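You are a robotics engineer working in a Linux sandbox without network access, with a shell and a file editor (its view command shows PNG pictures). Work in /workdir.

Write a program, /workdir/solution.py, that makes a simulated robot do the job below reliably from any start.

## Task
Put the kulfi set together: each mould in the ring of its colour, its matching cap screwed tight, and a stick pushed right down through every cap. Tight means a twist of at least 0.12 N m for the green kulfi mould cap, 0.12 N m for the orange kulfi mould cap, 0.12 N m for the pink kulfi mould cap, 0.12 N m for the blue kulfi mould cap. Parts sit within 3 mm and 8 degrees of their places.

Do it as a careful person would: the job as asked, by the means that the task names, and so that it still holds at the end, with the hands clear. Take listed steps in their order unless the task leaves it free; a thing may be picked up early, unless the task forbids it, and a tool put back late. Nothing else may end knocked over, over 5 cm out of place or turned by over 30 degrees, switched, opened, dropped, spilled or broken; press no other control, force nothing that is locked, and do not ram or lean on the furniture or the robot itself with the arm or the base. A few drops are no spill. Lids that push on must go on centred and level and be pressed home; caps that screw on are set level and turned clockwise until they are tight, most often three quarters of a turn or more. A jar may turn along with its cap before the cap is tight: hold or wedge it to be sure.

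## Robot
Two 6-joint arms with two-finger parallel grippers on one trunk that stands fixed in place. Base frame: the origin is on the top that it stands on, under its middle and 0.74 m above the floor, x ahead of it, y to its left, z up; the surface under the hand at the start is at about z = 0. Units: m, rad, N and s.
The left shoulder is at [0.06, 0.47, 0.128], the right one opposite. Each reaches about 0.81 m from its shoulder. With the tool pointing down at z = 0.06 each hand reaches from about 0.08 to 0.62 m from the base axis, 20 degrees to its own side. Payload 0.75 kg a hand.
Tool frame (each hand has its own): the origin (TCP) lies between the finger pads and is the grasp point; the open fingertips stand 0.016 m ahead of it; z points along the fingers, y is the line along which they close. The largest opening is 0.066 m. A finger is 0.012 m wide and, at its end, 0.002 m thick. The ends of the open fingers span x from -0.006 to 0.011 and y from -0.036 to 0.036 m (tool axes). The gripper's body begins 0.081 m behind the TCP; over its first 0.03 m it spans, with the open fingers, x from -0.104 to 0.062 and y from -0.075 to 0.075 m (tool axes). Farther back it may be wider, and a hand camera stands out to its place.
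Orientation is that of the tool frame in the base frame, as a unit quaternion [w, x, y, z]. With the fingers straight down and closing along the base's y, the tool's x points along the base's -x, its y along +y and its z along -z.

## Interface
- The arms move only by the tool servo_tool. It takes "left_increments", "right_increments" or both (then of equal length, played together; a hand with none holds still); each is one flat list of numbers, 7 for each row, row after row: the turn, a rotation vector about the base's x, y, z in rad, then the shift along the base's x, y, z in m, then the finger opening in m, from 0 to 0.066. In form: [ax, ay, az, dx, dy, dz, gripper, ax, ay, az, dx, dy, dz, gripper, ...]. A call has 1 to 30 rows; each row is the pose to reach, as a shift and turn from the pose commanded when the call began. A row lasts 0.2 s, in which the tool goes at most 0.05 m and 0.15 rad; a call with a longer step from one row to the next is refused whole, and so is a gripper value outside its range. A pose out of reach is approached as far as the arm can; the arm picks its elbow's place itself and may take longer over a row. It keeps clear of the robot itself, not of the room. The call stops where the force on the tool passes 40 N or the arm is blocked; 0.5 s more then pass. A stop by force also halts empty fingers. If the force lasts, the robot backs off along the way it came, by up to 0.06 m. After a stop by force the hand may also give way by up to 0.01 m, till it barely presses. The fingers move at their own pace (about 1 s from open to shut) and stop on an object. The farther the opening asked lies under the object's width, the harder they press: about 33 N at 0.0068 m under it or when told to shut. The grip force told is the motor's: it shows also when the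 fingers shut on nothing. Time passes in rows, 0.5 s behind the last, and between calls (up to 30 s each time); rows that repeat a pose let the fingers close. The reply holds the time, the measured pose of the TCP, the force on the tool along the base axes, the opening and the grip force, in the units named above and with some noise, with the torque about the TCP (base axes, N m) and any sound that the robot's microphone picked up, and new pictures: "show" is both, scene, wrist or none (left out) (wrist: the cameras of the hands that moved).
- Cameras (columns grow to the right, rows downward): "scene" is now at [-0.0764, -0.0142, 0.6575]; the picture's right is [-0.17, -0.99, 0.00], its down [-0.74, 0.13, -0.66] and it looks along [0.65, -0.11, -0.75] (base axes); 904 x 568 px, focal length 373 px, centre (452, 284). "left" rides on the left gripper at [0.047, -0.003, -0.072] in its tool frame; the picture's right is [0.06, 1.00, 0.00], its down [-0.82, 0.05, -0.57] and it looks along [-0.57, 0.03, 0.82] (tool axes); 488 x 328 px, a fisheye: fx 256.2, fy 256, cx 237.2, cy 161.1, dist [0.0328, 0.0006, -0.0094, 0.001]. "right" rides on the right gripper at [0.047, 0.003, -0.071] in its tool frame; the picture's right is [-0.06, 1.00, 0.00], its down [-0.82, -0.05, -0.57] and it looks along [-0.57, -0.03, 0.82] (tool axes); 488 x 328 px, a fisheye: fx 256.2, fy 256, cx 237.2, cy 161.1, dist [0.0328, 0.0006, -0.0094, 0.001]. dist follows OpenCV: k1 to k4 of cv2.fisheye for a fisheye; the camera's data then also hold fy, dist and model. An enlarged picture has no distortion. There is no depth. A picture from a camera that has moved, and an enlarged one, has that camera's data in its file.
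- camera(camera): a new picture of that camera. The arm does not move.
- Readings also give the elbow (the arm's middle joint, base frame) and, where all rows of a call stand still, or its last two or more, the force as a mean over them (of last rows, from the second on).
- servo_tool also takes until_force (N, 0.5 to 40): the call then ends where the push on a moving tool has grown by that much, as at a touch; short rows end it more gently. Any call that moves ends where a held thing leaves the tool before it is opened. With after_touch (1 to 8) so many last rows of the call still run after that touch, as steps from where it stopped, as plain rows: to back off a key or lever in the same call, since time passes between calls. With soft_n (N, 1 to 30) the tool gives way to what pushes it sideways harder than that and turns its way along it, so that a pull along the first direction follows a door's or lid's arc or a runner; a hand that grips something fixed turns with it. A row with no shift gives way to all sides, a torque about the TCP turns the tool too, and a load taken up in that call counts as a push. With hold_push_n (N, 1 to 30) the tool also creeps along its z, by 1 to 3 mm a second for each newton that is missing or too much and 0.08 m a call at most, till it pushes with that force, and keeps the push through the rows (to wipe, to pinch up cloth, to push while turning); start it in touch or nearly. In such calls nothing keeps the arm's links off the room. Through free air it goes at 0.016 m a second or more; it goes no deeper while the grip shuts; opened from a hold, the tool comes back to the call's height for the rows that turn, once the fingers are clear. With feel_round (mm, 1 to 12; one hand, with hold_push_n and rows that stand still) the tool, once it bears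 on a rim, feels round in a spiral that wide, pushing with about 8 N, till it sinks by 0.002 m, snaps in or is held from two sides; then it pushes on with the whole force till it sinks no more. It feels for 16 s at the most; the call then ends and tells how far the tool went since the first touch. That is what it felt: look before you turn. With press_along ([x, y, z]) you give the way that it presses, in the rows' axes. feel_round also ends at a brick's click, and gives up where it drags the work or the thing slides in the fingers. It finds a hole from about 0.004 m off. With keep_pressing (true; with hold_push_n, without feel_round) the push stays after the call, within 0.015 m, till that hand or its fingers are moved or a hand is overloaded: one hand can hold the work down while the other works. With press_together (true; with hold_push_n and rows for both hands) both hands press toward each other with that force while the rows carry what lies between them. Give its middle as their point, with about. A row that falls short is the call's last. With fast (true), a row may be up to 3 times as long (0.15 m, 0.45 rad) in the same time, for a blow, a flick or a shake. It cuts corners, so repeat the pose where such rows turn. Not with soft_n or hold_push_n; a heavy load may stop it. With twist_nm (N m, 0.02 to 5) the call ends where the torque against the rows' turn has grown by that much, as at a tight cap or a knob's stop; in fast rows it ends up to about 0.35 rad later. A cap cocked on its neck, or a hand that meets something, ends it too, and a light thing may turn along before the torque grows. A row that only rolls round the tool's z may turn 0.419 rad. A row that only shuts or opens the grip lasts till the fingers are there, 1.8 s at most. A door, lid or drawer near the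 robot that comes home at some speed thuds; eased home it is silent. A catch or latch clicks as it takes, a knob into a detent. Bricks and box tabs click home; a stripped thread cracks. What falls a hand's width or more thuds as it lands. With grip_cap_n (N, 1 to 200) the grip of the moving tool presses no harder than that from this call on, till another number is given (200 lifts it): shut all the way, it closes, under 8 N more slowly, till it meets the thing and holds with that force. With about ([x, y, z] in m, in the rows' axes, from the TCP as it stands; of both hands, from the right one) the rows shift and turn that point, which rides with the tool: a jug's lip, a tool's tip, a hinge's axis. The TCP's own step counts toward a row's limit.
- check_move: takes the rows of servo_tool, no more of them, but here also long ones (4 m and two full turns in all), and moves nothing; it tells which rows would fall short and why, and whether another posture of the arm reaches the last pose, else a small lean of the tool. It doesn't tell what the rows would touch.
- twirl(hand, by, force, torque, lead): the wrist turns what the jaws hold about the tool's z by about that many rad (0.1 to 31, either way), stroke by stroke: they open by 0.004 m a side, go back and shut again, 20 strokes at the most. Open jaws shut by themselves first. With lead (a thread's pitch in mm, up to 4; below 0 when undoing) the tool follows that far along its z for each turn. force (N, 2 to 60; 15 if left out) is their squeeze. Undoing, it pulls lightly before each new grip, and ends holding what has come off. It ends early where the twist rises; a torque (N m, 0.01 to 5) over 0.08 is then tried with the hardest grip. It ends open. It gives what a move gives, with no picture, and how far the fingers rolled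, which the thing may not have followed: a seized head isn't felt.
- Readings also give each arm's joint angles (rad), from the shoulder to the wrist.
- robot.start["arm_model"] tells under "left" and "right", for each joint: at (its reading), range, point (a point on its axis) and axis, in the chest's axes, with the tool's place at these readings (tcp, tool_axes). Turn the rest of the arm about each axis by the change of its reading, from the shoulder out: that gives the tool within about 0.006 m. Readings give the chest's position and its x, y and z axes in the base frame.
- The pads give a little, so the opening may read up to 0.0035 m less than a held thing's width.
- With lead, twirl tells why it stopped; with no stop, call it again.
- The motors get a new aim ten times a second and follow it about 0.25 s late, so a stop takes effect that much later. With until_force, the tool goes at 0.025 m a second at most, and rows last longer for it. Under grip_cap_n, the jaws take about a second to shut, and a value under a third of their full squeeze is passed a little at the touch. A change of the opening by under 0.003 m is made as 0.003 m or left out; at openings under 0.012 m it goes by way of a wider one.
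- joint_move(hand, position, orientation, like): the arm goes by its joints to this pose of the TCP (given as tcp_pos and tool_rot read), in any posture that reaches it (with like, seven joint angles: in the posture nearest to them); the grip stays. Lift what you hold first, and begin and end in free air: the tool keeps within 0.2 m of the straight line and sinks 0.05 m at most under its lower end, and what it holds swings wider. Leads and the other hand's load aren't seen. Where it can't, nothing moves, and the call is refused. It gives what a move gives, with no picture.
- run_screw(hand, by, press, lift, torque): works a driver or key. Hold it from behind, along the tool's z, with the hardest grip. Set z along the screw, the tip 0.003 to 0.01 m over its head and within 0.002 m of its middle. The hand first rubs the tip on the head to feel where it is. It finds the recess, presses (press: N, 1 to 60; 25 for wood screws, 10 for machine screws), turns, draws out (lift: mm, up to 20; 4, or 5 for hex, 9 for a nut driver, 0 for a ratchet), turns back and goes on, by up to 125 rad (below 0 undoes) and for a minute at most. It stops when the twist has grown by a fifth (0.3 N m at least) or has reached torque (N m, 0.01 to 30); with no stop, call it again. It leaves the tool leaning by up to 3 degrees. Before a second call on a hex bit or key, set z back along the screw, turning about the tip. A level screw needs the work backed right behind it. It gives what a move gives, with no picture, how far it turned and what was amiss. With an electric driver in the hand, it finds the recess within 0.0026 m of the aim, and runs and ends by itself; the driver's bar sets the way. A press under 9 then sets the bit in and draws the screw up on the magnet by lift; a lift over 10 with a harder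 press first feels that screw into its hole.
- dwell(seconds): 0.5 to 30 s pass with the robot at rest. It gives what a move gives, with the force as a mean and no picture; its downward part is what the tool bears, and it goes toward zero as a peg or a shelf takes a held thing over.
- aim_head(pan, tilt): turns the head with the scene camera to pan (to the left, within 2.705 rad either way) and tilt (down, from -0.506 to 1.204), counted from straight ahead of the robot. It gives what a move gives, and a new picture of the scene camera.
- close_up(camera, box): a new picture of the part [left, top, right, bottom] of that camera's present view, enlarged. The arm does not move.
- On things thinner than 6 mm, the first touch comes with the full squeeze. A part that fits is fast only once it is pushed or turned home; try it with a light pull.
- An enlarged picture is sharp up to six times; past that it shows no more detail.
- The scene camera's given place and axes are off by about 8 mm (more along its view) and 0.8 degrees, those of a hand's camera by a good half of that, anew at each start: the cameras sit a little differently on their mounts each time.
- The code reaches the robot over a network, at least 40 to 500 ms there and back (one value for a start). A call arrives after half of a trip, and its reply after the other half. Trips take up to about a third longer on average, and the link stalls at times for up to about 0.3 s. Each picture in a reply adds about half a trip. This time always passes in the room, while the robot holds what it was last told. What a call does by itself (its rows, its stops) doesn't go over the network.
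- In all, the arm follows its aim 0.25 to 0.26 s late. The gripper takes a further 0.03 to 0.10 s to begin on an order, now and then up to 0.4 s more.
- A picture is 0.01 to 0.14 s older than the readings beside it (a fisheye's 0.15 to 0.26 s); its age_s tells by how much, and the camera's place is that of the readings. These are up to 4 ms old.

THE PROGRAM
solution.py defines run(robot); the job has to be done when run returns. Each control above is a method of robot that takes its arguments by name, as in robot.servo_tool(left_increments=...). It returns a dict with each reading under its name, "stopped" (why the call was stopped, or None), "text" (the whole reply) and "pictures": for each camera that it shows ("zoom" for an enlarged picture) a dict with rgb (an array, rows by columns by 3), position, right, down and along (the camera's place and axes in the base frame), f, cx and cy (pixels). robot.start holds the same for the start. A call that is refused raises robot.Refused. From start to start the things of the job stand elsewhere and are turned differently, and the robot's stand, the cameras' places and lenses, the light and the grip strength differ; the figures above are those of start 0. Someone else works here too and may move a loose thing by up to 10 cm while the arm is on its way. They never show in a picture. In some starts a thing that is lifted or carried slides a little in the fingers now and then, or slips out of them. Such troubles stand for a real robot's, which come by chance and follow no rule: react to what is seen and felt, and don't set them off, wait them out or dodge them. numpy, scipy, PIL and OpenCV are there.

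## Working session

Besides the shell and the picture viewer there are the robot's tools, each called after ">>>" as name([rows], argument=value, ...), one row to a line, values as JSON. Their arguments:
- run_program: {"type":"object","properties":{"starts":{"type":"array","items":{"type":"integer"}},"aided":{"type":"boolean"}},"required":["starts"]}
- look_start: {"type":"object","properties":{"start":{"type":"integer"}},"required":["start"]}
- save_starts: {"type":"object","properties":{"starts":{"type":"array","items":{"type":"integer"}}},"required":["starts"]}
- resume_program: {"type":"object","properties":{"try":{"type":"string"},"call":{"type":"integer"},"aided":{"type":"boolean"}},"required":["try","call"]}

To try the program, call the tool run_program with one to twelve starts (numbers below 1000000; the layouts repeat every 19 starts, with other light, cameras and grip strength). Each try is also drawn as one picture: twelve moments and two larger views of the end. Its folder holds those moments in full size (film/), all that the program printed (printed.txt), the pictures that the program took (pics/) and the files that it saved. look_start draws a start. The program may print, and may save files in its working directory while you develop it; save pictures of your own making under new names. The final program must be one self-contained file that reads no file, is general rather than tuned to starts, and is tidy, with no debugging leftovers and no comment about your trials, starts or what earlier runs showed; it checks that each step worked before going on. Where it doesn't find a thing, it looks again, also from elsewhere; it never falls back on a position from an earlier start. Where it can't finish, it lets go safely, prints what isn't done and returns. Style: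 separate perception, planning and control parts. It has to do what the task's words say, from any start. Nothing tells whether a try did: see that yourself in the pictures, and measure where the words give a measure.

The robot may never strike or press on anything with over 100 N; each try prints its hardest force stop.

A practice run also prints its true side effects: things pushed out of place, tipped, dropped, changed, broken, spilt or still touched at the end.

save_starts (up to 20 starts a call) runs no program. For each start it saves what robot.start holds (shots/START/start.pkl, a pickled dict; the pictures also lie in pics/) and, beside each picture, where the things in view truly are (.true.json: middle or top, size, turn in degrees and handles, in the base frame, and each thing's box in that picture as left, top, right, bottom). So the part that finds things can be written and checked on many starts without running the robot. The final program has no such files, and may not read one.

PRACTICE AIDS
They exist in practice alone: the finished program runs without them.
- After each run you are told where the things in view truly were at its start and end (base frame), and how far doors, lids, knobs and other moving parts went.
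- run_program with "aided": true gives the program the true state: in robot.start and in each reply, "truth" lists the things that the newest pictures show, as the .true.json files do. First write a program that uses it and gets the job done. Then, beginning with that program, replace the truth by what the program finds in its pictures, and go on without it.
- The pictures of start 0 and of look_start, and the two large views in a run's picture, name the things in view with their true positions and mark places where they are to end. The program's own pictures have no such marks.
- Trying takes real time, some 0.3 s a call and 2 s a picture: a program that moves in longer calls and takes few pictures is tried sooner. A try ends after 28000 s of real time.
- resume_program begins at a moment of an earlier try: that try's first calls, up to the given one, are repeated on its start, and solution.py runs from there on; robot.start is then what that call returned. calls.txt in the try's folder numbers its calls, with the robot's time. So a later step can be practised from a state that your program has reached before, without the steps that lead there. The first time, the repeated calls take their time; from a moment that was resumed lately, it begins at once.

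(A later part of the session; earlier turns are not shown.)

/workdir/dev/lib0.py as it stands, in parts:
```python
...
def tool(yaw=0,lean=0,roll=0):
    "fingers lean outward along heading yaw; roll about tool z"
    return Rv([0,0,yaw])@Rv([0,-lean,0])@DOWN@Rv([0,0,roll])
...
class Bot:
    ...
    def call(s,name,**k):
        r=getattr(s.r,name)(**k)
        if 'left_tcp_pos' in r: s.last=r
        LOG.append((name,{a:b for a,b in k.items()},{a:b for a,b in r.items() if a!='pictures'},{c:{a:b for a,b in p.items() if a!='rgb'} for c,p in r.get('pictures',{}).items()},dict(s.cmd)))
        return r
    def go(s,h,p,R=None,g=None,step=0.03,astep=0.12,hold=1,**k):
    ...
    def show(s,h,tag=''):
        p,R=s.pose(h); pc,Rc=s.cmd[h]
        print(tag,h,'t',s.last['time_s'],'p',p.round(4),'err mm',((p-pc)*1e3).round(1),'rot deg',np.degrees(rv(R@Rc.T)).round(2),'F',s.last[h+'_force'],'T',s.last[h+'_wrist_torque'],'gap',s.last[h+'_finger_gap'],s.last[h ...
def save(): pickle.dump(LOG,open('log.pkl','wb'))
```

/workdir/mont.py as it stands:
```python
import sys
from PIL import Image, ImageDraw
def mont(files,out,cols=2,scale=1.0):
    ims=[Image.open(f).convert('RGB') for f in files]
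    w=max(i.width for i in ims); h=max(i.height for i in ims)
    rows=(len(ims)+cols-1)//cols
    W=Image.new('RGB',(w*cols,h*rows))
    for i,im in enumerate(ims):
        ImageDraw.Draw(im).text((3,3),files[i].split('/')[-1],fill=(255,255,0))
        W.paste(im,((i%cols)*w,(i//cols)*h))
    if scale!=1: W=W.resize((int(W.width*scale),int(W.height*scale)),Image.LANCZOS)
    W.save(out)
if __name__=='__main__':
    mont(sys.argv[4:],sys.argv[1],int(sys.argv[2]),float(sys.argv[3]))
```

```bash
cd /workdir; cat > dev/vis0.py <<'E'
import numpy as np, json, cv2, pickle
from PIL import Image
from scipy.spatial.transform import Rotation as Rot
from scipy.optimize import least_squares
np.set_printoptions(suppress=True,linewidth=200,precision=4)
def Rv(v): return Rot.from_rotvec(v).as_matrix()
def rv(R): return Rot.from_matrix(R).as_rotvec()
def q2R(q): return Rot.from_quat([q[1],q[2],q[3],q[0]]).as_matrix()
def load(path):
    d=json.load(open(path+'.json')); d['rgb']=np.array(Image.open(path+'.png').convert('RGB')); return d
class Cam:
    def __init__(s,d):
        s.rgb=d['rgb']; s.p=np.array(d['position'],float)
        U,_,Vt=np.linalg.svd(np.array([d['right'],d['down'],d['along']]).T); s.R=U@Vt
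        s.f=np.array([d['f'],d.get('fy',d['f'])]); s.c=np.array([d['cx'],d['cy']]); s.k=np.array(d['dist']) if d.get('model')=='fisheye' else None
    def dist(s,t): t2=t*t; return t*(1+t2*(s.k[0]+t2*(s.k[1]+t2*(s.k[2]+t2*s.k[3]))))
    def proj(s,P):
        X=(np.asarray(P)-s.p)@s.R
        if s.k is None: return X[...,:2]/X[...,2:]*s.f+s.c-0.5
        r=np.linalg.norm(X[...,:2],axis=-1,keepdims=True)
        return X[...,:2]/r*s.dist(np.arctan2(r,X[...,2:]))*s.f+s.c-0.5
    def rays(s,uv):
        x=(np.asarray(uv,float)+0.5-s.c)/s.f
        if s.k is None: d=np.concatenate([x,np.ones_like(x[...,:1])],-1)
        else:
            r=np.linalg.norm(x,axis=-1,keepdims=True)+1e-12; t=r.copy()
            for i in range(8): t=t-(s.dist(t)-r)
            d=np.concatenate([x/r*np.sin(t),np.cos(t)],-1)
        return (d/np.linalg.norm(d,axis=-1,keepdims=True))@s.R.T
    def onz(s,uv,z):
        d=s.rays(uv); return s.p+d*((z-s.p[2])/d[...,2:])
HUE={'green':112,'orange':25,'pink':330,'blue':217}
def mask(rgb,c,tol=16,smin=0.3):
    hsv=cv2.cvtColor(rgb.astype(np.float32)/255,cv2.COLOR_RGB2HSV)
    dh=np.abs((hsv[...,0]-HUE[c]+180)%360-180)
    return ((dh<(tol*1.8 if c=='green' else tol))&(hsv[...,1]>smin)&(hsv[...,2]>0.1)).astype(np.uint8)
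E
cat > dev/a2.py <<'E'
import sys; sys.path.insert(0,'dev')
from vis0 import *
c=Cam(load('runs/003_start5/pics/001_zoom'))
for col in HUE:
    m=mask(c.rgb,col)
    cs,hi=cv2.findContours(m,cv2.RETR_CCOMP,cv2.CHAIN_APPROX_NONE)
    for k in cs:
        if len(k)<200: continue
        P=c.onz(k[:,0],0.068)[:,:2]
        A=np.c_[2*P,np.ones(len(P))]; x=np.linalg.lstsq(A,(P**2).sum(1),rcond=None)[0]; r=np.sqrt(x[2]+x[0]**2+x[1]**2)
        sd=np.std(np.linalg.norm(P-x[:2],axis=1))
        if sd<0.001: print(col,x[:2],r,sd)
print('top corners',c.onz([[171,197],[734,219],[735,337],[150,314]],0.068))
print('base corners',c.onz([[160,386],[736,409]],0.004))
print('hole',c.onz([[335,262],[419,262],[376,228]],0.068))
print('block',c.onz([[242,477],[506,437],[519,516],[248,556]],0.036))
print('holes',c.onz([[282,511],[347,502],[411,492],[475,482]],0.036))
print('tops',c.onz([[241,407],[318,397],[394,386],[470,375]],0.150))
E
python3 dev/a2.py
cat > dev/e3.py <<'E'
def run(robot):
    b=Bot(robot); h='right'
    def zoom(h,box):
        r=b.call('close_up',camera=h,box=box); z=r['pictures']['zoom']; print({k:(v if k!='rgb' else v.shape) for k,v in z.items()}, r['text'])
    b.call('aim_head',pan=-0.3,tilt=0.8)
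    # side views of the blue mould and orange cap
    b.go(h,[0.40,-0.47,0.2],tool(1.5,0.6)); b.go(h,[0.39,-0.44,0.085],tool(1.5,0.8),hold=2,show='both'); b.show(h)
    zoom(h,[120,10,360,200]); zoom(h,[0,0,488,328])
    r=b.call('close_up',camera='scene',box=[450,120,750,320])
    b.go(h,[0.40,-0.47,0.2],tool(1.5,0.6)); b.go(h,[0.42,-0.42,0.15],tool(2.9,0.6))
    b.go(h,[0.33,-0.40,0.06],tool(2.9,0.75),hold=2,show='both'); b.show(h)
    zoom(h,[150,20,330,150])
    r=b.call('close_up',camera='scene',box=[500,150,800,350])
    b.go(h,[0.35,-0.40,0.2],tool(2.0,0.3))
    b.go(h,[0.282,-0.386,0.06],tool(0.4,0),hold=2,show='both'); b.show(h)
    zoom(h,[170,20,310,130])
    b.go(h,[0.282,-0.386,0.25],tool(0.4,0))
    b.call('aim_head',pan=0,tilt=0.6)
    for g in (0.066,0.03,0.0):
        b.go(h,[0.25,0,0.3],tool(1.57,1.0),g=g,hold=6,show='both')
        b.call('close_up',camera='scene',box=[330,100,690,380])
        zoom(h,[130,60,350,200])
    b.go(h,[0.25,0,0.3],tool(1.57,1.0,1.57),g=0.066,hold=6,show='both')
    b.call('close_up',camera='scene',box=[330,100,690,380])
    save()
E
(cat dev/lib0.py; cat dev/e3.py) > solution.py
```

```text
green [0.3042 0.1286] 0.032173931858987946 0.00017725354550630893
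green [0.3042 0.1286] 0.0245546949795152 0.0001676328550538942
orange [0.2929 0.0503] 0.032354702555056986 0.00017421714440487155
orange [0.293  0.0503] 0.024293133192840898 0.00017352757236750995
pink [ 0.2817 -0.0279] 0.03217223994472488 0.0001828413452015364
pink [ 0.2817 -0.0279] 0.024416818498796785 0.00016538195606341228
blue [ 0.2705 -0.106 ] 0.03217810483880928 0.00017021773136496781
blue [ 0.2705 -0.106 ] 0.02438638202757818 0.0001752748461177588
top corners [[ 0.3483  0.1664  0.068 ]
 [ 0.3021 -0.1557  0.068 ]
 [ 0.225  -0.1442  0.068 ]
 [ 0.2705  0.1767  0.068 ]]
base corners [[ 0.2614  0.1901  0.004 ]
 [ 0.213  -0.1528  0.004 ]]
hole [[0.2948 0.0734 0.068 ]
 [0.2903 0.0261 0.068 ]
 [0.3156 0.0493 0.068 ]]
block [[ 0.1814  0.1337  0.036 ]
 [ 0.1919 -0.014   0.036 ]
 [ 0.1434 -0.017   0.036 ]
 [ 0.1342  0.1307  0.036 ]]
holes [[0.1588 0.112  0.036 ]
 [0.1608 0.0763 0.036 ]
 [0.1634 0.041  0.036 ]
 [0.166  0.0054 0.036 ]]
tops [[0.1628 0.1074 0.15  ]
 [0.1646 0.0721 0.15  ]
 [0.167  0.0369 0.15  ]
 [0.1694 0.0015 0.15  ]]
```

>>> run_program(starts=[5], aided=true)

```text
start 5: the program ran to its end; ended at 45 s after 27 calls; force stops 0; side effects: none; picture: runs/007_start5/film.png
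truly, at the start (base frame, m): kulfi stand middle [0.296, 0.008, 0.034], turned -98.0 degrees; green kulfi mould middle [0.337, -0.23, 0.051], turned -69.0 degrees; kulfi stick middle [0.168, 0.107, 0.079], turned -86.0 degrees; orange kulfi mould middle [0.355, 0.271, 0.051], turned -89.0 degrees; kulfi stick middle [0.171, 0.072, 0.079], turned -86.0 degrees; pink kulfi mould middle [0.302, 0.364, 0.051], turned -88.0 degrees; kulfi stick middle [0.173, 0.036, 0.079], turned -86.0 degrees; blue kulfi mould middle [0.396, -0.329, 0.051], turned -85.0 degrees; kulfi stick middle [0.176, 0.0, 0.079], turned -86.0 degrees; green kulfi mould cap middle [0.101, 0.217, 0.01], turned -108.0 degrees; orange kulfi mould cap middle [0.282, -0.386, 0.01], turned -142.0 degrees; pink kulfi mould cap middle [0.172, -0.257, 0.01], turned 9.0 degrees; blue kulfi mould cap middle [0.243, 0.266, 0.01], turned 8.0 degrees
truly, at the end (base frame, m): kulfi stand middle [0.296, 0.008, 0.034], turned -98.0 degrees; green kulfi mould middle [0.337, -0.23, 0.051], turned -69.0 degrees; kulfi stick middle [0.168, 0.107, 0.079], turned -86.0 degrees; orange kulfi mould middle [0.355, 0.271, 0.051], turned -89.0 degrees; kulfi stick middle [0.171, 0.072, 0.079], turned -86.0 degrees; pink kulfi mould middle [0.302, 0.364, 0.051], turned -88.0 degrees; kulfi stick middle [0.173, 0.036, 0.079], turned -86.0 degrees; blue kulfi mould middle [0.396, -0.329, 0.051], turned -85.0 degrees; kulfi stick middle [0.176, 0.0, 0.079], turned -86.0 degrees; green kulfi mould cap middle [0.101, 0.217, 0.01], turned -108.0 degrees; orange kulfi mould cap middle [0.282, -0.386, 0.01], turned -142.0 degrees; pink kulfi mould cap middle [0.172, -0.257, 0.01], turned 9.0 degrees; blue kulfi mould cap middle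 [0.243, 0.266, 0.01], turned 8.0 degrees; stick block middle [0.17, 0.055, 0.018], turned -86.0 degrees; leaflet middle [0.527, -0.045, 0.133], turned -80.0 degrees
([ 0.3823, -0.5209,  0.1024]), 'right': array([-0.993 ,  0.1063,  0.0523]), 'down': array([0.0673, 0.1428, 0.9874]), 'along': array([ 0.0974,  0.984 , -0.149 ]), 'f': 429.1, 'cx': 237.1, 'cy': 362.8, 'age_s': 0.179, 'rgb': (488, 488, 3)} 1.67 times; it has an f, cx and cy of its own
{'position': array([ 0.3823, -0.5208,  0.1023]), 'right': array([-0.993 ,  0.1063,  0.0524]), 'down': array([0.0675, 0.1427, 0.9874]), 'along': array([ 0.0974,  0.984 , -0.1489]), 'f': 113.8, 'cx': 243.8, 'cy': 243.8, 'age_s': 0.179, 'rgb': (488, 488, 3)} 0.44 times; it has an f, cx and cy of its own
 right t 15.4 p [ 0.3302 -0.4011  0.0602] err mm [ 0.2 -1.1  0.2] rot deg [-0.12  2.21 -0.33] F [6.2, 0.2, -1.0] T [-0.06, 0.06, 0.0] gap 0.0659 0.0 q [0.087, 0.394, 0.0, 1.824, 0.227, 1.681, -2.869]
{'position': array([ 0.4112, -0.4231,  0.0759]), 'right': array([-0.2832, -0.9574,  0.0553]), 'down': array([-0.1498,  0.1011,  0.9836]), 'along': array([-0.9473,  0.2702, -0.172 ]), 'f': 603.4, 'cx': 235.5, 'cy': 448.8, 'age_s': 0.179, 'rgb': (488, 488, 3)} 2.36 times; it has an f, cx and cy of its own
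 right t 22.9 p [ 0.2829 -0.3879  0.0659] err mm [ 0.9 -1.9  5.9] rot deg [ 0.63 -0.81  0.04] F [0.1, -1.2, 1.2] T [0.04, -0.03, 0.04] gap 0.0659 0.1 q [0.349, -0.243, 0.0, 2.407, 0.007, 0.96, -0.056]
{'position': array([ 0.2372, -0.403 ,  0.1357]), 'right': array([-0.3337,  0.9427,  0.0044]), 'down': array([0.7629, 0.2673, 0.5887]), 'along': array([ 0.5537,  0.1997, -0.8084]), 'f': 789.6, 'cx': 233.4, 'cy': 538.7, 'age_s': 0.179, 'rgb': (488, 488, 3)} 3.08 times; it has an f, cx and cy of its own
{'position': array([ 0.2506, -0.0871,  0.2923]), 'right': array([-0.9974,  0.037 ,  0.0625]), 'down': array([ 0.0612, -0.0344,  0.9975]), 'along': array([0.039 , 0.9987, 0.032 ]), 'f': 509.1, 'cx': 236.8, 'cy': 314.9, 'age_s': 0.184, 'rgb': (488, 488, 3)} 1.99 times; it has an f, cx and cy of its own
{'position': array([ 0.2509, -0.0859,  0.2933]), 'right': array([-0.9978,  0.034 ,  0.0577]), 'down': array([ 0.0565, -0.0363,  0.9977]), 'along': array([0.0361, 0.9988, 0.0343]), 'f': 509.1, 'cx': 236.8, 'cy': 314.9, 'age_s': 0.176, 'rgb': (488, 488, 3)} 1.99 times; it has an f, cx and cy of its own
{'position': array([ 0.2509, -0.0856,  0.2937]), 'right': array([-0.9978,  0.0338,  0.0572]), 'down': array([ 0.056 , -0.0374,  0.9977]), 'along': array([0.0359, 0.9987, 0.0354]), 'f': 509.1, 'cx': 236.8, 'cy': 314.9, 'age_s': 0.191, 'rgb': (488, 488, 3)} 1.99 times; it has an f, cx and cy of its own
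```

```bash
cd /workdir; R=runs/007_start5/pics; ls $R | grep png | tr '\n' ' '; python3 mont.py v/a.png 4 1 $(ls $R/*zoom.png | sed -n '1p;4p;6p;12p')
```

```text
000_left.png 000_right.png 000_scene.png 001_scene.png 003_right.png 003_scene.png 004_zoom.png 005_zoom.png 006_zoom.png 010_right.png 010_scene.png 011_zoom.png 012_zoom.png 014_right.png 014_scene.png 015_zoom.png 017_scene.png 018_right.png 018_scene.png 019_zoom.png 020_zoom.png 021_right.png 021_scene.png 022_zoom.png 023_zoom.png 024_right.png 024_scene.png 025_zoom.png 026_zoom.png 027_right.png 027_scene.png 028_zoom.png 
```

View /workdir/v/a.png

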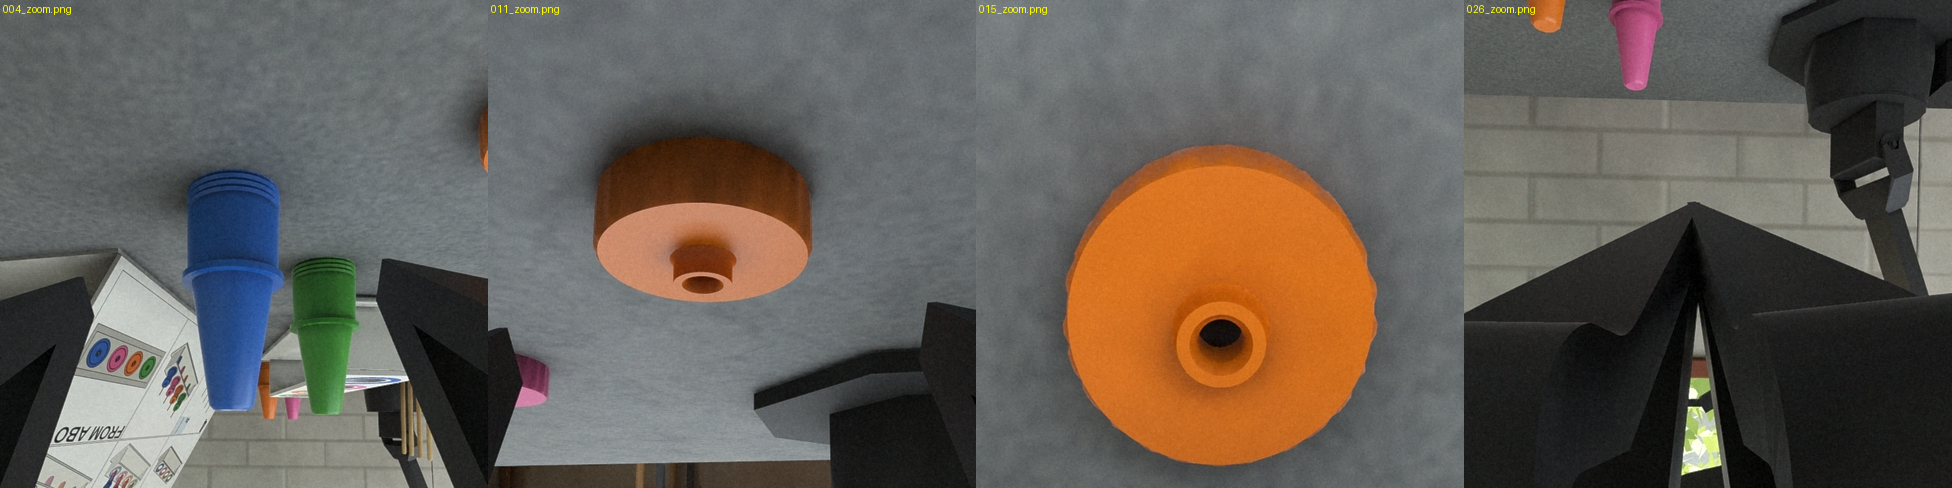

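```bash
cd /workdir; R=runs/007_start5/pics; python3 mont.py v/a.png 2 0.9 $R/006_zoom.png $R/019_zoom.png $R/025_zoom.png $R/028_zoom.png
```

```text
(no output)
```

View /workdir/v/a.png

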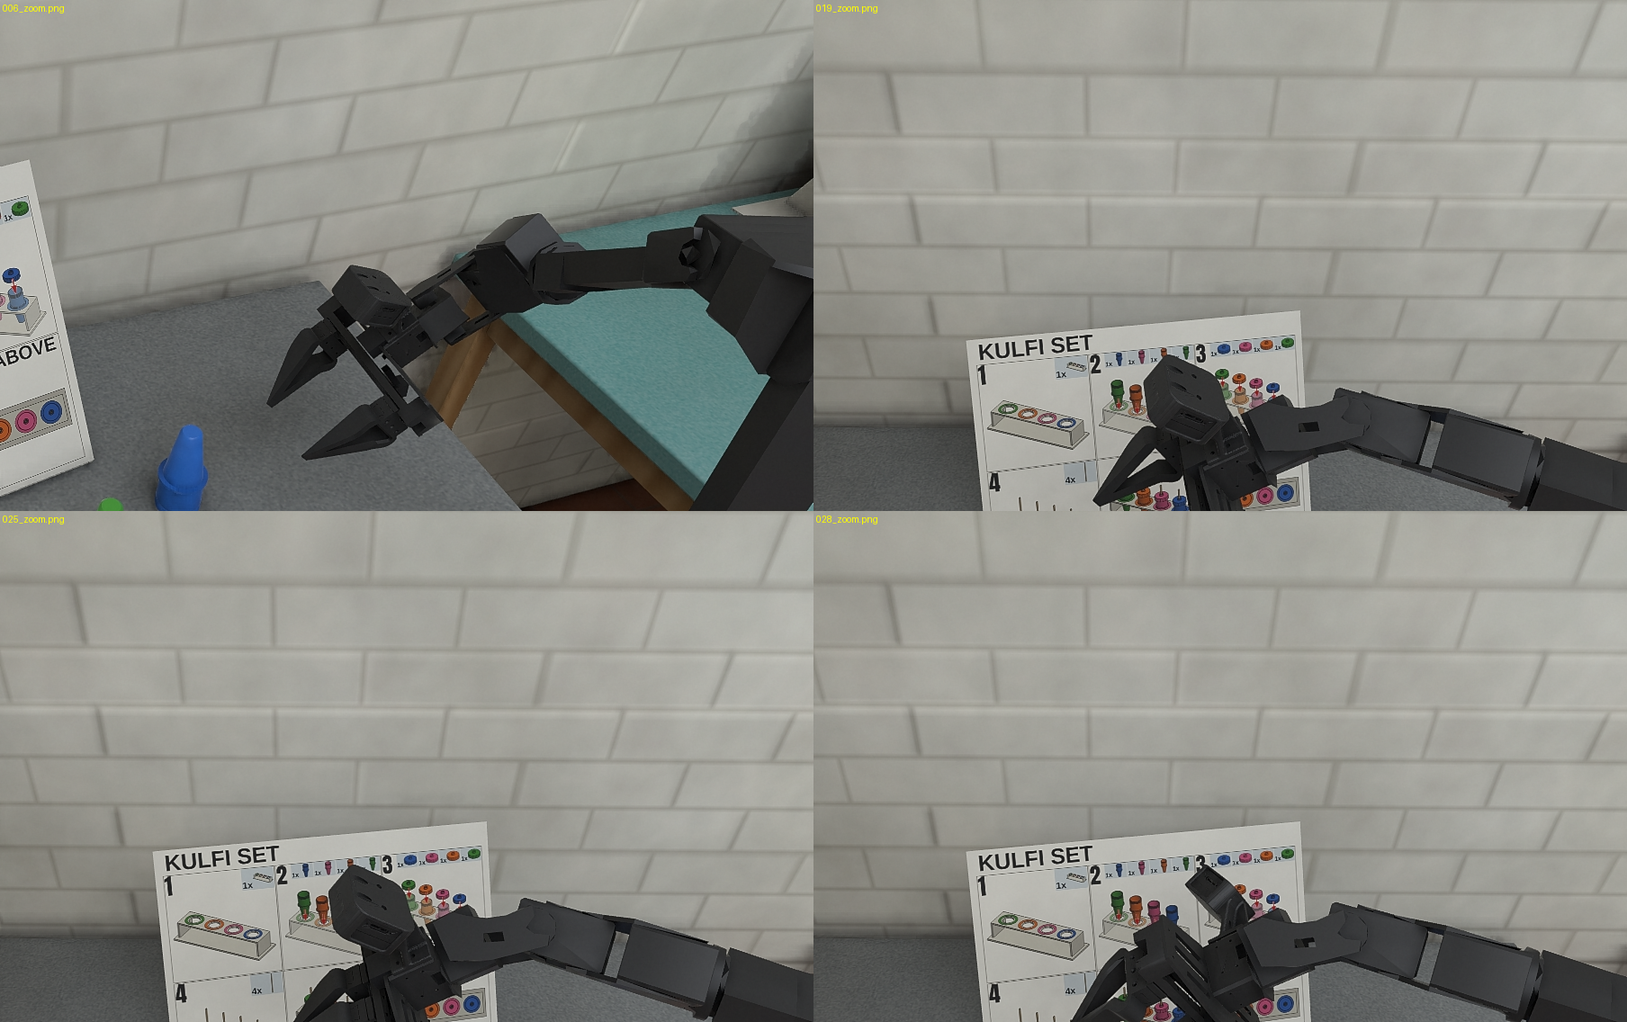

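```bash
cd /workdir; cat >> dev/vis0.py <<'E'
def contour(rgb,c,seed):
    m=mask(rgb,c); n,lab=cv2.connectedComponents(m); m=(lab==lab[seed[1],seed[0]]).astype(np.uint8)
    k=max(cv2.findContours(m,cv2.RETR_EXTERNAL,cv2.CHAIN_APPROX_NONE)[0],key=len)[:,0].astype(float)
    return k
def sd_poly(P,poly):
    A=poly[:-1];B=poly[1:];d=B-A
    t=np.clip(((P[...,None,:]-A)*d).sum(-1)/(d*d).sum(-1),0,1)
    D=np.linalg.norm(P[...,None,:]-A-t[...,None]*d,axis=-1).min(-1)
    ins=(P[...,1]>poly[0,1])&(P[...,1]<poly[-1,1])&(P[...,0]<np.interp(P[...,1],poly[:,1]+1e-9*np.arange(len(poly)),poly[:,0]))
    return np.where(ins,-D,D)
def raysd(o,d,c,a,poly):
    t0=((c+a*poly[:,1].mean()-o)*d).sum(-1)
    t=t0[:,None]+np.linspace(-0.07,0.07,71)
    for it in range(3):
        X=o+d[:,None]*t[...,None]-c; h=X@a; r=np.linalg.norm(X-h[...,None]*a,axis=-1)
        s=sd_poly(np.stack([r,h],-1),poly); j=s.argmin(1); tb=t[np.arange(len(t)),j]
        t=tb[:,None]+np.linspace(-1,1,13)*(t[0,1]-t[0,0])
    return s.min(1)
E
cat > dev/a3.py <<'E'
import sys; sys.path.insert(0,'dev')
from vis0 import *
# side view of the mould: unwrap silhouette
c=Cam(load('runs/007_start5/pics/004_zoom')); k=contour(c.rgb,'blue',(233,240))
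views=[(c,k[::4],[0.396,-0.329,0])]
for f,col,seed,p in [('002','green',(420,300),[0.337,-0.23,0]),('003','orange',(450,300),[0.355,0.271,0]),('004','pink',(470,300),[0.302,0.364,0])]:
    c2=Cam(load(f'runs/003_start5/pics/{f}_zoom')); views.append((c2,contour(c2.rgb,col,seed)[::8],p))
def prof(x):
    rt,ht,rb,hc0,rc,hc1,r1,r2=x
    return np.array([[0,0],[rt,0],[rt,ht],[rb,ht],[rb,hc0],[rc,hc0],[rc,hc1],[r1,hc1],[r2,0.1005],[r2-0.0015,0.102],[0,0.102]])
def res(x):
    out=[]
    for i,(c,k,p) in enumerate(views):
        y=x[8+5*i:13+5*i]
        a=Rv([y[3],y[4],0])@[0,0,1]
        out.append(raysd(c.p,c.rays(k),np.array(p)+y[:3],a,prof(x[:8])))
        out.append(y[3:]*(0.1 if i else 0.001))
    return np.concatenate(out)*1e3
x0=np.r_[0.0225,0.009,0.0212,0.040,0.0235,0.043,0.019,0.009,np.zeros(20)]
for i,(c,k,p) in enumerate(views):
    d=c.rays(k.mean(0)); q=np.array(p)+[0,0,0.045]; x0[8+5*i:11+5*i]=c.p+d*((q-c.p)@d)-q
r=least_squares(res,x0,loss='soft_l1',f_scale=0.3,x_scale=0.001,diff_step=None,max_nfev=25)
print(r.x[:8]*1e3); print(r.x[8:].reshape(-1,5)); print(np.std(r.fun))
views=[]
for f,col,seed,p in [('007_start5/pics/011','orange',(170,240),[0.282,-0.386,0]),('007_start5/pics/015','orange',(240,240),[0.282,-0.386,0])]:
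    c2=Cam(load(f'runs/{f}_zoom')); views.append((c2,contour(c2.rgb,col,seed)[::4],p))
for c,k,p in views:
    def res(y):
        return raysd(c.p,c.rays(k),np.array(p)+y[:3],Rv([y[3],y[4],0])@[0,0,1],np.array([[0,0],[0.0258,0],[0.0258,0.02],[0,0.02]]))*1e3
    r=least_squares(res,np.zeros(5),loss='soft_l1',f_scale=0.3,x_scale=0.001); print(r.x,np.std(r.fun))
E
python3 dev/a3.py; python3 - <<'E'
from PIL import Image
a=Image.open('/workdir/runs/007_start5/pics/011_zoom.png').crop((90,120,340,320)).resize((1000,800),Image.BICUBIC)
b=Image.open('/workdir/runs/007_start5/pics/015_zoom.png').crop((170,250,330,410)).resize((800,800),Image.BICUBIC)
W=Image.new('RGB',(1800,800));W.paste(a,(0,0));W.paste(b,(1000,0));W.save('/workdir/v/a.png')
E
```

```text
[21.8603 10.3119 21.2608 41.1608 23.5097 43.9511 18.9002  9.8043]
[[ 0.0025 -0.0006 -0.0079 -0.0102  0.0598]
 [-0.0018  0.0028 -0.0127  0.0047 -0.0025]
 [-0.0043  0.0026 -0.0038  0.008  -0.0062]
 [-0.0009  0.0045 -0.0069  0.0061 -0.0027]]
0.15265207243598383
[-0.0015  0.0015 -0.0125 -0.1163 -0.1297] 0.48066112620367424
[ 0.0021  0.0021 -0.0109  0.0412 -0.1036] 0.17264858646980616
```

View /workdir/v/a.png

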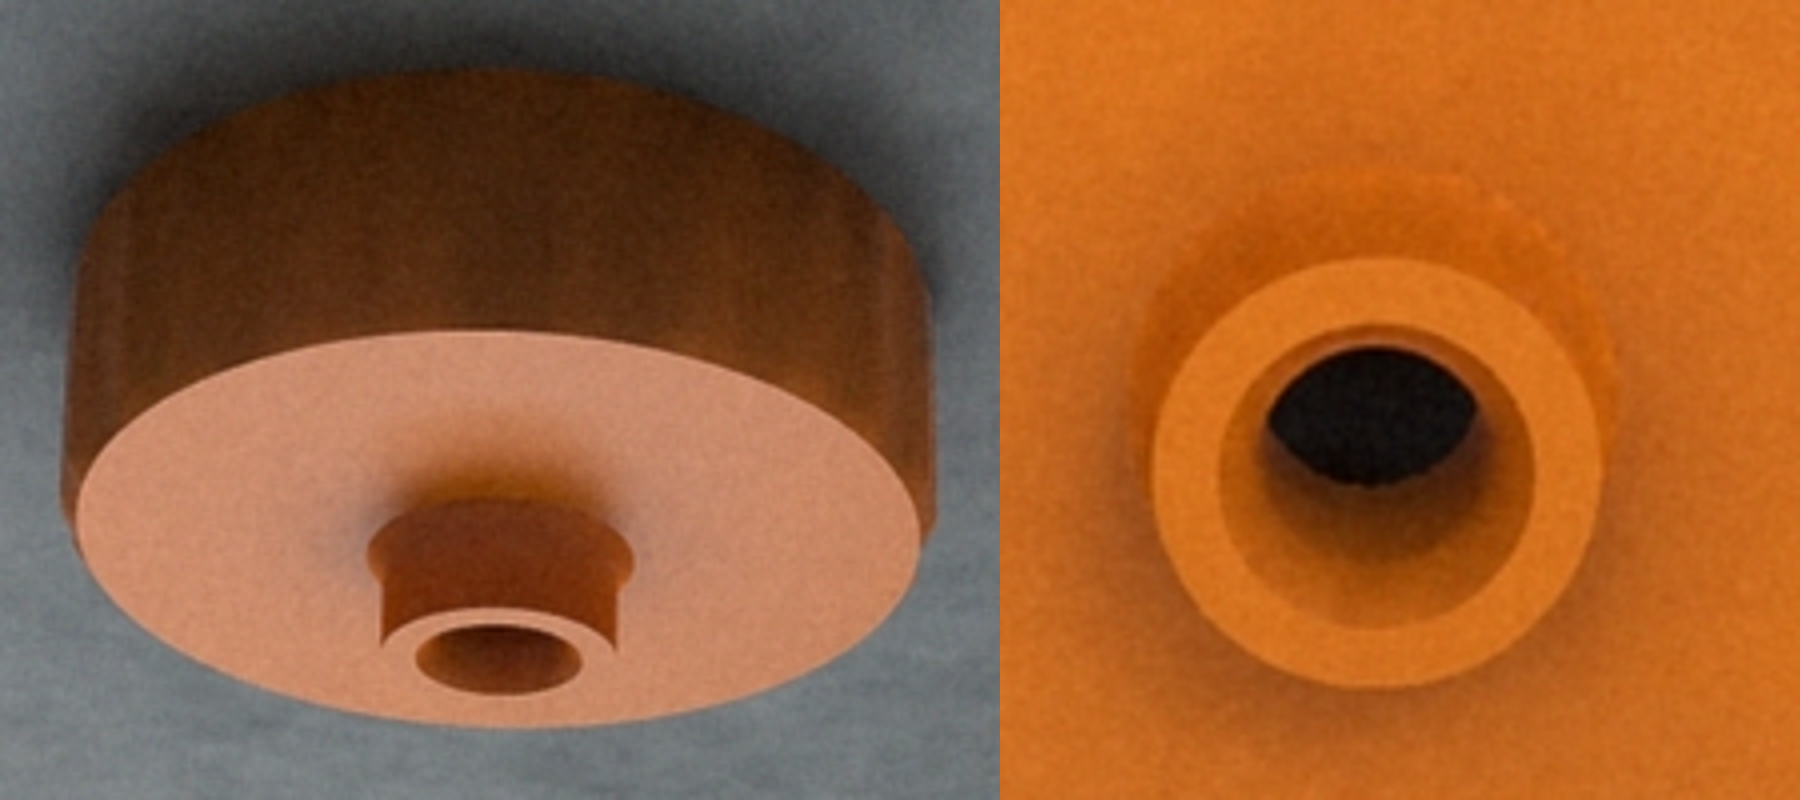

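```bash
cd /workdir; cat > dev/a4.py <<'E'
import sys; sys.path.insert(0,'dev')
from vis0 import *
c1=Cam(load('runs/007_start5/pics/011_zoom')); c2=Cam(load('runs/007_start5/pics/015_zoom'))
f1=lambda P:(np.array(P)+0.5)/4-0.5+[90,120]
f2=lambda P:(np.array(P)-[1000,0]+0.5)/5-0.5+[170,250]
obs=[(0,'top',f1([(77,520),(921,540),(490,330),(495,728),(200,392),(800,400),(200,662),(800,668)])),
(0,'bot',f1([(485,68),(200,132),(780,138),(300,92),(680,94)])),
(0,'bo',f1([(382,650),(617,655),(500,607)])),(0,'bi',f1([(415,660),(582,662),(500,624),(500,695)])),(0,'bb',f1([(500,498),(367,555),(634,562)])),
(1,'bo',f2([(1152,472),(1601,472),(1377,257),(1377,688)])),(1,'bi',f2([(1218,474),(1535,474),(1377,323),(1377,629)])),
(1,'top',np.array([(91,322),(397,320),(244,166),(244,465)])),(1,'bot',np.array([(244,145)])),
(1,'bore',f2([(1268,420),(1372,487),(1476,408)])),(1,'throat',f2([(1268,420),(1372,347),(1476,408)]))]
def res(x):
    g={'top':(x[0],x[1]),'bot':(0.0257,0),'bo':(x[2],x[3]),'bi':(x[4],x[3]),'bb':(x[5],x[1]),'bore':(x[6],x[1]-0.002),'throat':(x[6],x[7])}
    out=[]
    for v,n,uv in obs:
        c=(c1,c2)[v]; y=x[8+5*v:13+5*v]; a=Rv([y[3],y[4],0])@[0,0,1]; p=np.array([0.282,-0.386,0])+y[:3]+a*g[n][1]
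        d=c.rays(uv); X=c.p+d*((p-c.p)@a/(d@a))[:,None]
        out.append(np.linalg.norm(X-p,axis=1)-g[n][0])
    return np.concatenate(out)*1e3
r=least_squares(res,np.r_[0.025,0.015,0.007,0.02,0.005,0.008,0.0035,0.017,np.zeros(10)],x_scale=0.001)
print(r.x[:8]*1e3,r.x[8:],r.fun.std())
# true camera from rings
ctr=np.array([0.296,0.008,0.068]); yaw=np.radians(-98); u=np.array([np.cos(yaw),np.sin(yaw),0])
rings={k:ctr+u*0.08*(i-1.5) for i,k in enumerate(HUE)}
L=pickle.load(open('runs/004_start5/log.pkl','rb'))
L=[l for l in L if 'right' in l[3]]
for i,l in zip(range(4,14),L):
    c=Cam(load(f'runs/004_start5/pics/{i:03d}_right')); pts=[]
    for k,p in rings.items():
        m=mask(c.rgb,k,smin=0.25)
        for q in cv2.findContours(m,cv2.RETR_CCOMP,cv2.CHAIN_APPROX_NONE)[0]:
            q=q[:,0]
            if len(q)<60: continue
            q=q[(q[:,1]>1)&(q[:,0]>1)&(q[:,0]<486)]
            X=c.onz(q,0.068); q=q[np.linalg.norm(X-p,axis=1)<0.045]
            if len(q)>30: pts.append((p,c.rays(q)))
    tcp=np.array(l[2]['right_tcp_pos'])
    def res(x):
        R=Rv(x[3:6]); o=tcp+R@(c.p-tcp)+x[:3]; out=[]
        for p,d in pts:
            d=d@R.T; X=o+d*((0.068-o[2])/d[:,2:]); rr=np.linalg.norm(X-p,axis=1)
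            out.append(np.abs(rr-0.0286)-x[6])
        return np.concatenate(out)*1e3
    r=least_squares(res,np.r_[0,0,0.008,0,0,0,0.004],loss='cauchy',f_scale=3,x_scale=0.01)
    r=least_squares(res,r.x,loss='cauchy',f_scale=0.4,x_scale=0.01)
    print(i,tcp,'dp',(r.x[:3]*1e3).round(1),'dR',np.degrees(r.x[3:6]).round(2),r.x[6].round(4),np.median(abs(r.fun)).round(2),len(pts),l[2]['right_joint angles'])
E
python3 dev/a4.py
```

```text
[25.0298 14.2469  7.1138 20.5151  5.028   8.0831  3.5511 18.3676] [-0.0016  0.0019 -0.0088 -0.0552  0.0017  0.0009  0.0016 -0.0036  0.0043 -0.0248] 0.11971271779787952
4 [ 0.3008 -0.1017  0.2169] dp [ 1.3 -2.1  0.2] dR [-1.05  0.51  5.12] 0.0039 0.24 8 [0.998, 0.29, 0.0, 1.22, -0.014, 1.642, 0.997]
5 [ 0.2805 -0.052   0.1974] dp [ 4.2 -2.6 -0.3] dR [-1.11  1.29  5.17] 0.0039 0.22 6 [1.093, 0.415, 0.0, 1.094, -0.014, 1.646, 1.087]
6 [ 0.2811 -0.0017  0.1961] dp [ 4.2 -2.5 -0.8] dR [-1.13  1.04  5.16] 0.0039 0.24 6 [1.136, 0.644, 0.0, 0.714, -0.016, 1.798, 1.127]
7 [ 0.2818 -0.0012  0.1961] dp [ 4.1 -4.5 -0.7] dR [-1.06  0.99  5.21] 0.0039 0.23 4 [1.136, 0.679, 0.0, 0.651, -0.017, 1.848, 2.126]
8 [0.2797 0.0022 0.1871] dp [ 2.3 -1.5 -0.7] dR [-1.23  1.18  5.25] 0.0039 0.25 6 [1.136, 0.658, 0.0, 0.717, 0.0, 1.787, 0.134]
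9 [0.2985 0.0023 0.1886] dp [ 1.2 -1.8 -1.5] dR [-2.84 -1.56  4.58] 0.0041 0.26 3 [1.124, 0.279, 0.0, 1.405, -0.065, 0.986, 0.138]
10 [0.3029 0.0494 0.1979] dp [-14.9   1.   -2.7] dR [-3.95 -2.59 -8.92] 0.0037 0.22 1 [1.18, 0.274, 0.0, 1.513, -0.244, 0.574, 0.332]
11 [ 0.3005 -0.048   0.1914] dp [ -2.1  26.9 -51.2] dR [ 10.07   7.35 -20.45] 0.0089 3.41 4 [1.073, 0.002, 0.0, 1.894, -0.115, 0.463, 0.154]
12 [ 0.2977 -0.1011  0.1981] dp [ 0.3 -1.4  0. ] dR [-1.14  0.73  5.14] 0.0039 0.26 8 [0.998, 0.278, 0.0, 1.302, 0.0, 1.566, -0.009]
13 [ 0.3015 -0.0531  0.1768] dp [ 3.3 -2.8 -0.3] dR [-1.06  1.18  5.13] 0.004 0.21 8 [1.052, 0.456, 0.0, 1.098, -0.016, 1.607, 1.051]
```

```bash
cd /workdir
cat > dev/lib1.py <<'E'
import numpy as np, pickle, math
from scipy.spatial.transform import Rotation as Rot
np.set_printoptions(suppress=True,linewidth=200,precision=4)
def q2R(q): return Rot.from_quat([q[1],q[2],q[3],q[0]]).as_matrix()
def rv(R): return Rot.from_matrix(R).as_rotvec()
def Rv(v): return Rot.from_rotvec(v).as_matrix()
Ry=lambda a:Rv([0,a,0]); Rz=lambda a:Rv([0,0,a])
DOWN=np.diag([-1.,1,-1]); UP=np.array([0,0,1.])
def tool(yaw=0,lean=0,roll=0): return Rz(yaw)@Ry(-lean)@DOWN@Rz(roll)
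SH={'left':np.array([0.06,0.47,0.128]),'right':np.array([0.06,-0.47,0.128])}
SG={'left':np.array([-1,1,1,-1,1,-1.]),'right':np.ones(6)}
L1=math.hypot(0.0595,0.3);BETA=math.atan2(0.0595,0.3)
def fk(h,q):
    R1=Rz(q[0])@Ry(q[1]); R2=R1@Ry(q[2]); R=R2@Rz(q[3])@Ry(q[4])@Rz(q[5])
    return SH[h]+R1@[0.0595,0,0.3]+0.3*R2[:,2]+0.2*R[:,2],R
def ik(h,p,R):
    w=np.array(p)-0.2*R[:,2]-SH[h]; r=math.hypot(w[0],w[1]); c=(w@w-L1**2-0.09)/(0.6*L1)
    if c>1: return None
    g=math.acos(c); q1=math.atan2(w[1],w[0]); q2=math.atan2(r,w[2])-math.atan2(0.3*math.sin(g),L1+0.3*c)-BETA; q3=g+BETA
    M=(Rz(q1)@Ry(q2+q3)).T@R
    return np.array([q1,q2,q3,math.atan2(M[1,2],M[0,2]),math.acos(M[2,2]),math.atan2(M[2,1],-M[2,0])])
def head(h,p): return math.atan2(p[1]-SH[h][1],p[0]-SH[h][0])
LOG=[]
class Bot:
    def __init__(s,robot):
        s.r=robot; s.last=robot.start; s.grip={'left':0.066,'right':0.066}; s.n=0
    def pose(s,h): return np.array(s.last[h+'_tcp_pos']),q2R(s.last[h+'_tool_rot'])
    def q(s,h): return np.array(s.last[h+'_joint angles'])[[0,1,3,4,5,6]]*SG[h]
    def call(s,name,**k):
        r=getattr(s.r,name)(**k); s.n+=1
        if 'left_tcp_pos' in r: s.last=r
        LOG.append((name,k,{a:b for a,b in r.items() if a!='pictures'},{c:{a:b for a,b in p.items() if a!='rgb'} for c,p in r.get('pictures',{}).items()}))
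        extra=[l for l in r['text'].split('\n') if not l.startswith(('time_s','left_','right_','chest','head pan','left joints','right joints')) and 'times; it has' not in l]
        if extra or r['stopped']: print('   #',s.n,name,r['stopped'],extra)
        return r
    def path(s,h,poses,**k):
        p0,R0=s.pose(h)
        while poses:
            ch,poses=poses[:30],poses[30:]
            rows=[]
            for p,R in ch: rows+=[*rv(R@R0.T),*(p-p0),s.grip[h]]
            p0,R0=ch[-1]
            r=s.call('servo_tool',**{h+'_increments':[float(x) for x in rows]},**k)
            if r['stopped']: break
        return r
    def go(s,h,p,R=None,step=0.03,astep=0.12,hold=0,**k):
        p=np.array(p,float); p0,R0=s.pose(h)
        if R is None: R=R0
        w=rv(R@R0.T); d=p-p0
        n=max(1,int(np.ceil(max(np.linalg.norm(d)/step,np.linalg.norm(w)/astep))))
        return s.path(h,[(p0+d*f,Rv(w*f)@R0) for f in list(np.arange(1,n+1)/n)+[1.]*hold],**k)
    def settle(s,h,p,R,n=3,tol=0.001,step=0.03):
        for i in range(n+1):
            s.go(h,p,R,step=step)
            if np.linalg.norm(s.pose(h)[0]-p)<tol: break
    def goq(s,h,q,**k):
        q0=s.q(h); ps=[fk(h,q0+(q-q0)*f) for f in np.linspace(0,1,41)]
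        m=max(max(np.linalg.norm(a[0]-b[0])/0.035,np.linalg.norm(rv(a[1]@b[1].T))/0.12) for a,b in zip(ps,ps[1:]))
        n=max(1,int(np.ceil(m*40)))
        return s.path(h,[fk(h,q0+(q-q0)*f) for f in np.arange(1,n+1)/n],**k)
    def jaws(s,h,g,**k):
        s.grip[h]=g; return s.path(h,[s.pose(h)]*2,**k)
    def show(s,h,tag=''):
        p,R=s.pose(h)
        print(f'#{s.n}',tag,h,'p',p.round(4),'z',R[:,2].round(3),'F',s.last[h+'_force'],'T',s.last[h+'_wrist_torque'],'gap',s.last[h+'_finger_gap'],s.last[h+'_finger_force'],'q',s.q(h).round(2))
    def truth(s,*names,cam='scene'):
        r=s.call('camera',camera=cam); T={t['name']:t for t in r['truth']}
        for n in names: print('     ',T.get(n))
        return [T.get(n) for n in names]
def save(): pickle.dump(LOG,open('log.pkl','wb'))
E
cat > dev/e4.py <<'E'
def run(robot):
    b=Bot(robot); A,B='right','left'; M='green kulfi mould'; C=M+' cap'
    b.call('aim_head',pan=0,tilt=0.85)
    m=np.array([0.337,-0.23,0]); R=tool(head(A,m))
    b.goq(A,ik(A,m+UP*0.2,R)); b.settle(A,m+UP*0.125,R); b.settle(A,m+UP*0.045,R,step=0.015)
    b.jaws(A,0.0,grip_cap_n=15,show='wrist'); b.show(A,'grip')
    b.go(A,m+UP*0.26,R); b.truth(M)
    RA=tool(np.pi/2,np.pi/2,-np.pi/4); pA=np.array([0.25,-0.015,0.36]); print(ik(A,pA,RA))
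    b.goq(A,ik(A,pA,RA)); b.settle(A,pA,RA); b.show(A,'present'); t,=b.truth(M)
    RB=tool(-np.pi/2,np.pi/2,np.pi/4); pB=np.array([0.25,0.015,0.36]); print(ik(B,pB,RB),RA[:,1]@RB[:,1])
    if abs(RA[:,1]@RB[:,1])>0.5: RB=tool(-np.pi/2,np.pi/2,-np.pi/4); print(ik(B,pB,RB))
    b.goq(B,ik(B,pB+[0,0.07,0],RB)); b.settle(B,pB+[0,0.05,0],RB); b.call('camera',camera=B); b.show(B,'pre')
    b.settle(B,pB,RB,step=0.01); b.show(B,'at'); b.show(A)
    b.jaws(B,0.0,grip_cap_n=15,show='both'); b.show(B,'grip')
    b.jaws(A,0.066); b.go(A,pA-[0,0.09,0],RA,step=0.015); b.truth(M)
    b.goq(A,ik(A,[0.33,-0.45,0.28],tool(0)))
    ring=np.array([0.3127,0.1268,0.068]); R=tool(0)
    b.goq(B,ik(B,ring+UP*0.16,R)); b.settle(B,ring+UP*0.11,R); b.call('camera',camera=B); t,=b.truth(M); b.show(B,'over')
    off=ring-np.array(t['centre']); off[2]=0
    b.settle(B,ring+off+UP*0.045,R,step=0.01); b.truth(M)
    b.go(B,ring+off+UP*0.02,R,step=0.004,until_force=5); b.show(B,'seat'); b.truth(M)
    b.jaws(B,0.066); b.go(B,ring+UP*0.17,R,step=0.02); b.truth(M)
    c=np.array([0.101,0.217,0]); R=tool(head(B,c))
    b.goq(B,ik(B,c+UP*0.22,R)); b.settle(B,c+UP*0.06,R); b.call('camera',camera=B); b.settle(B,c+UP*0.02,R,step=0.01); b.show(B,'capdown')
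    b.jaws(B,0.0,grip_cap_n=15,show='wrist'); b.show(B,'grip')
    b.go(B,c+UP*0.22,R); R=tool(0)
    b.goq(B,ik(B,ring+UP*0.15,R)); b.settle(B,ring+UP*0.085,R); b.call('camera',camera=B); b.truth(M,C); b.show(B,'over')
    save()
E
cat dev/lib1.py dev/e4.py > solution.py
```

```text
(no output)
```

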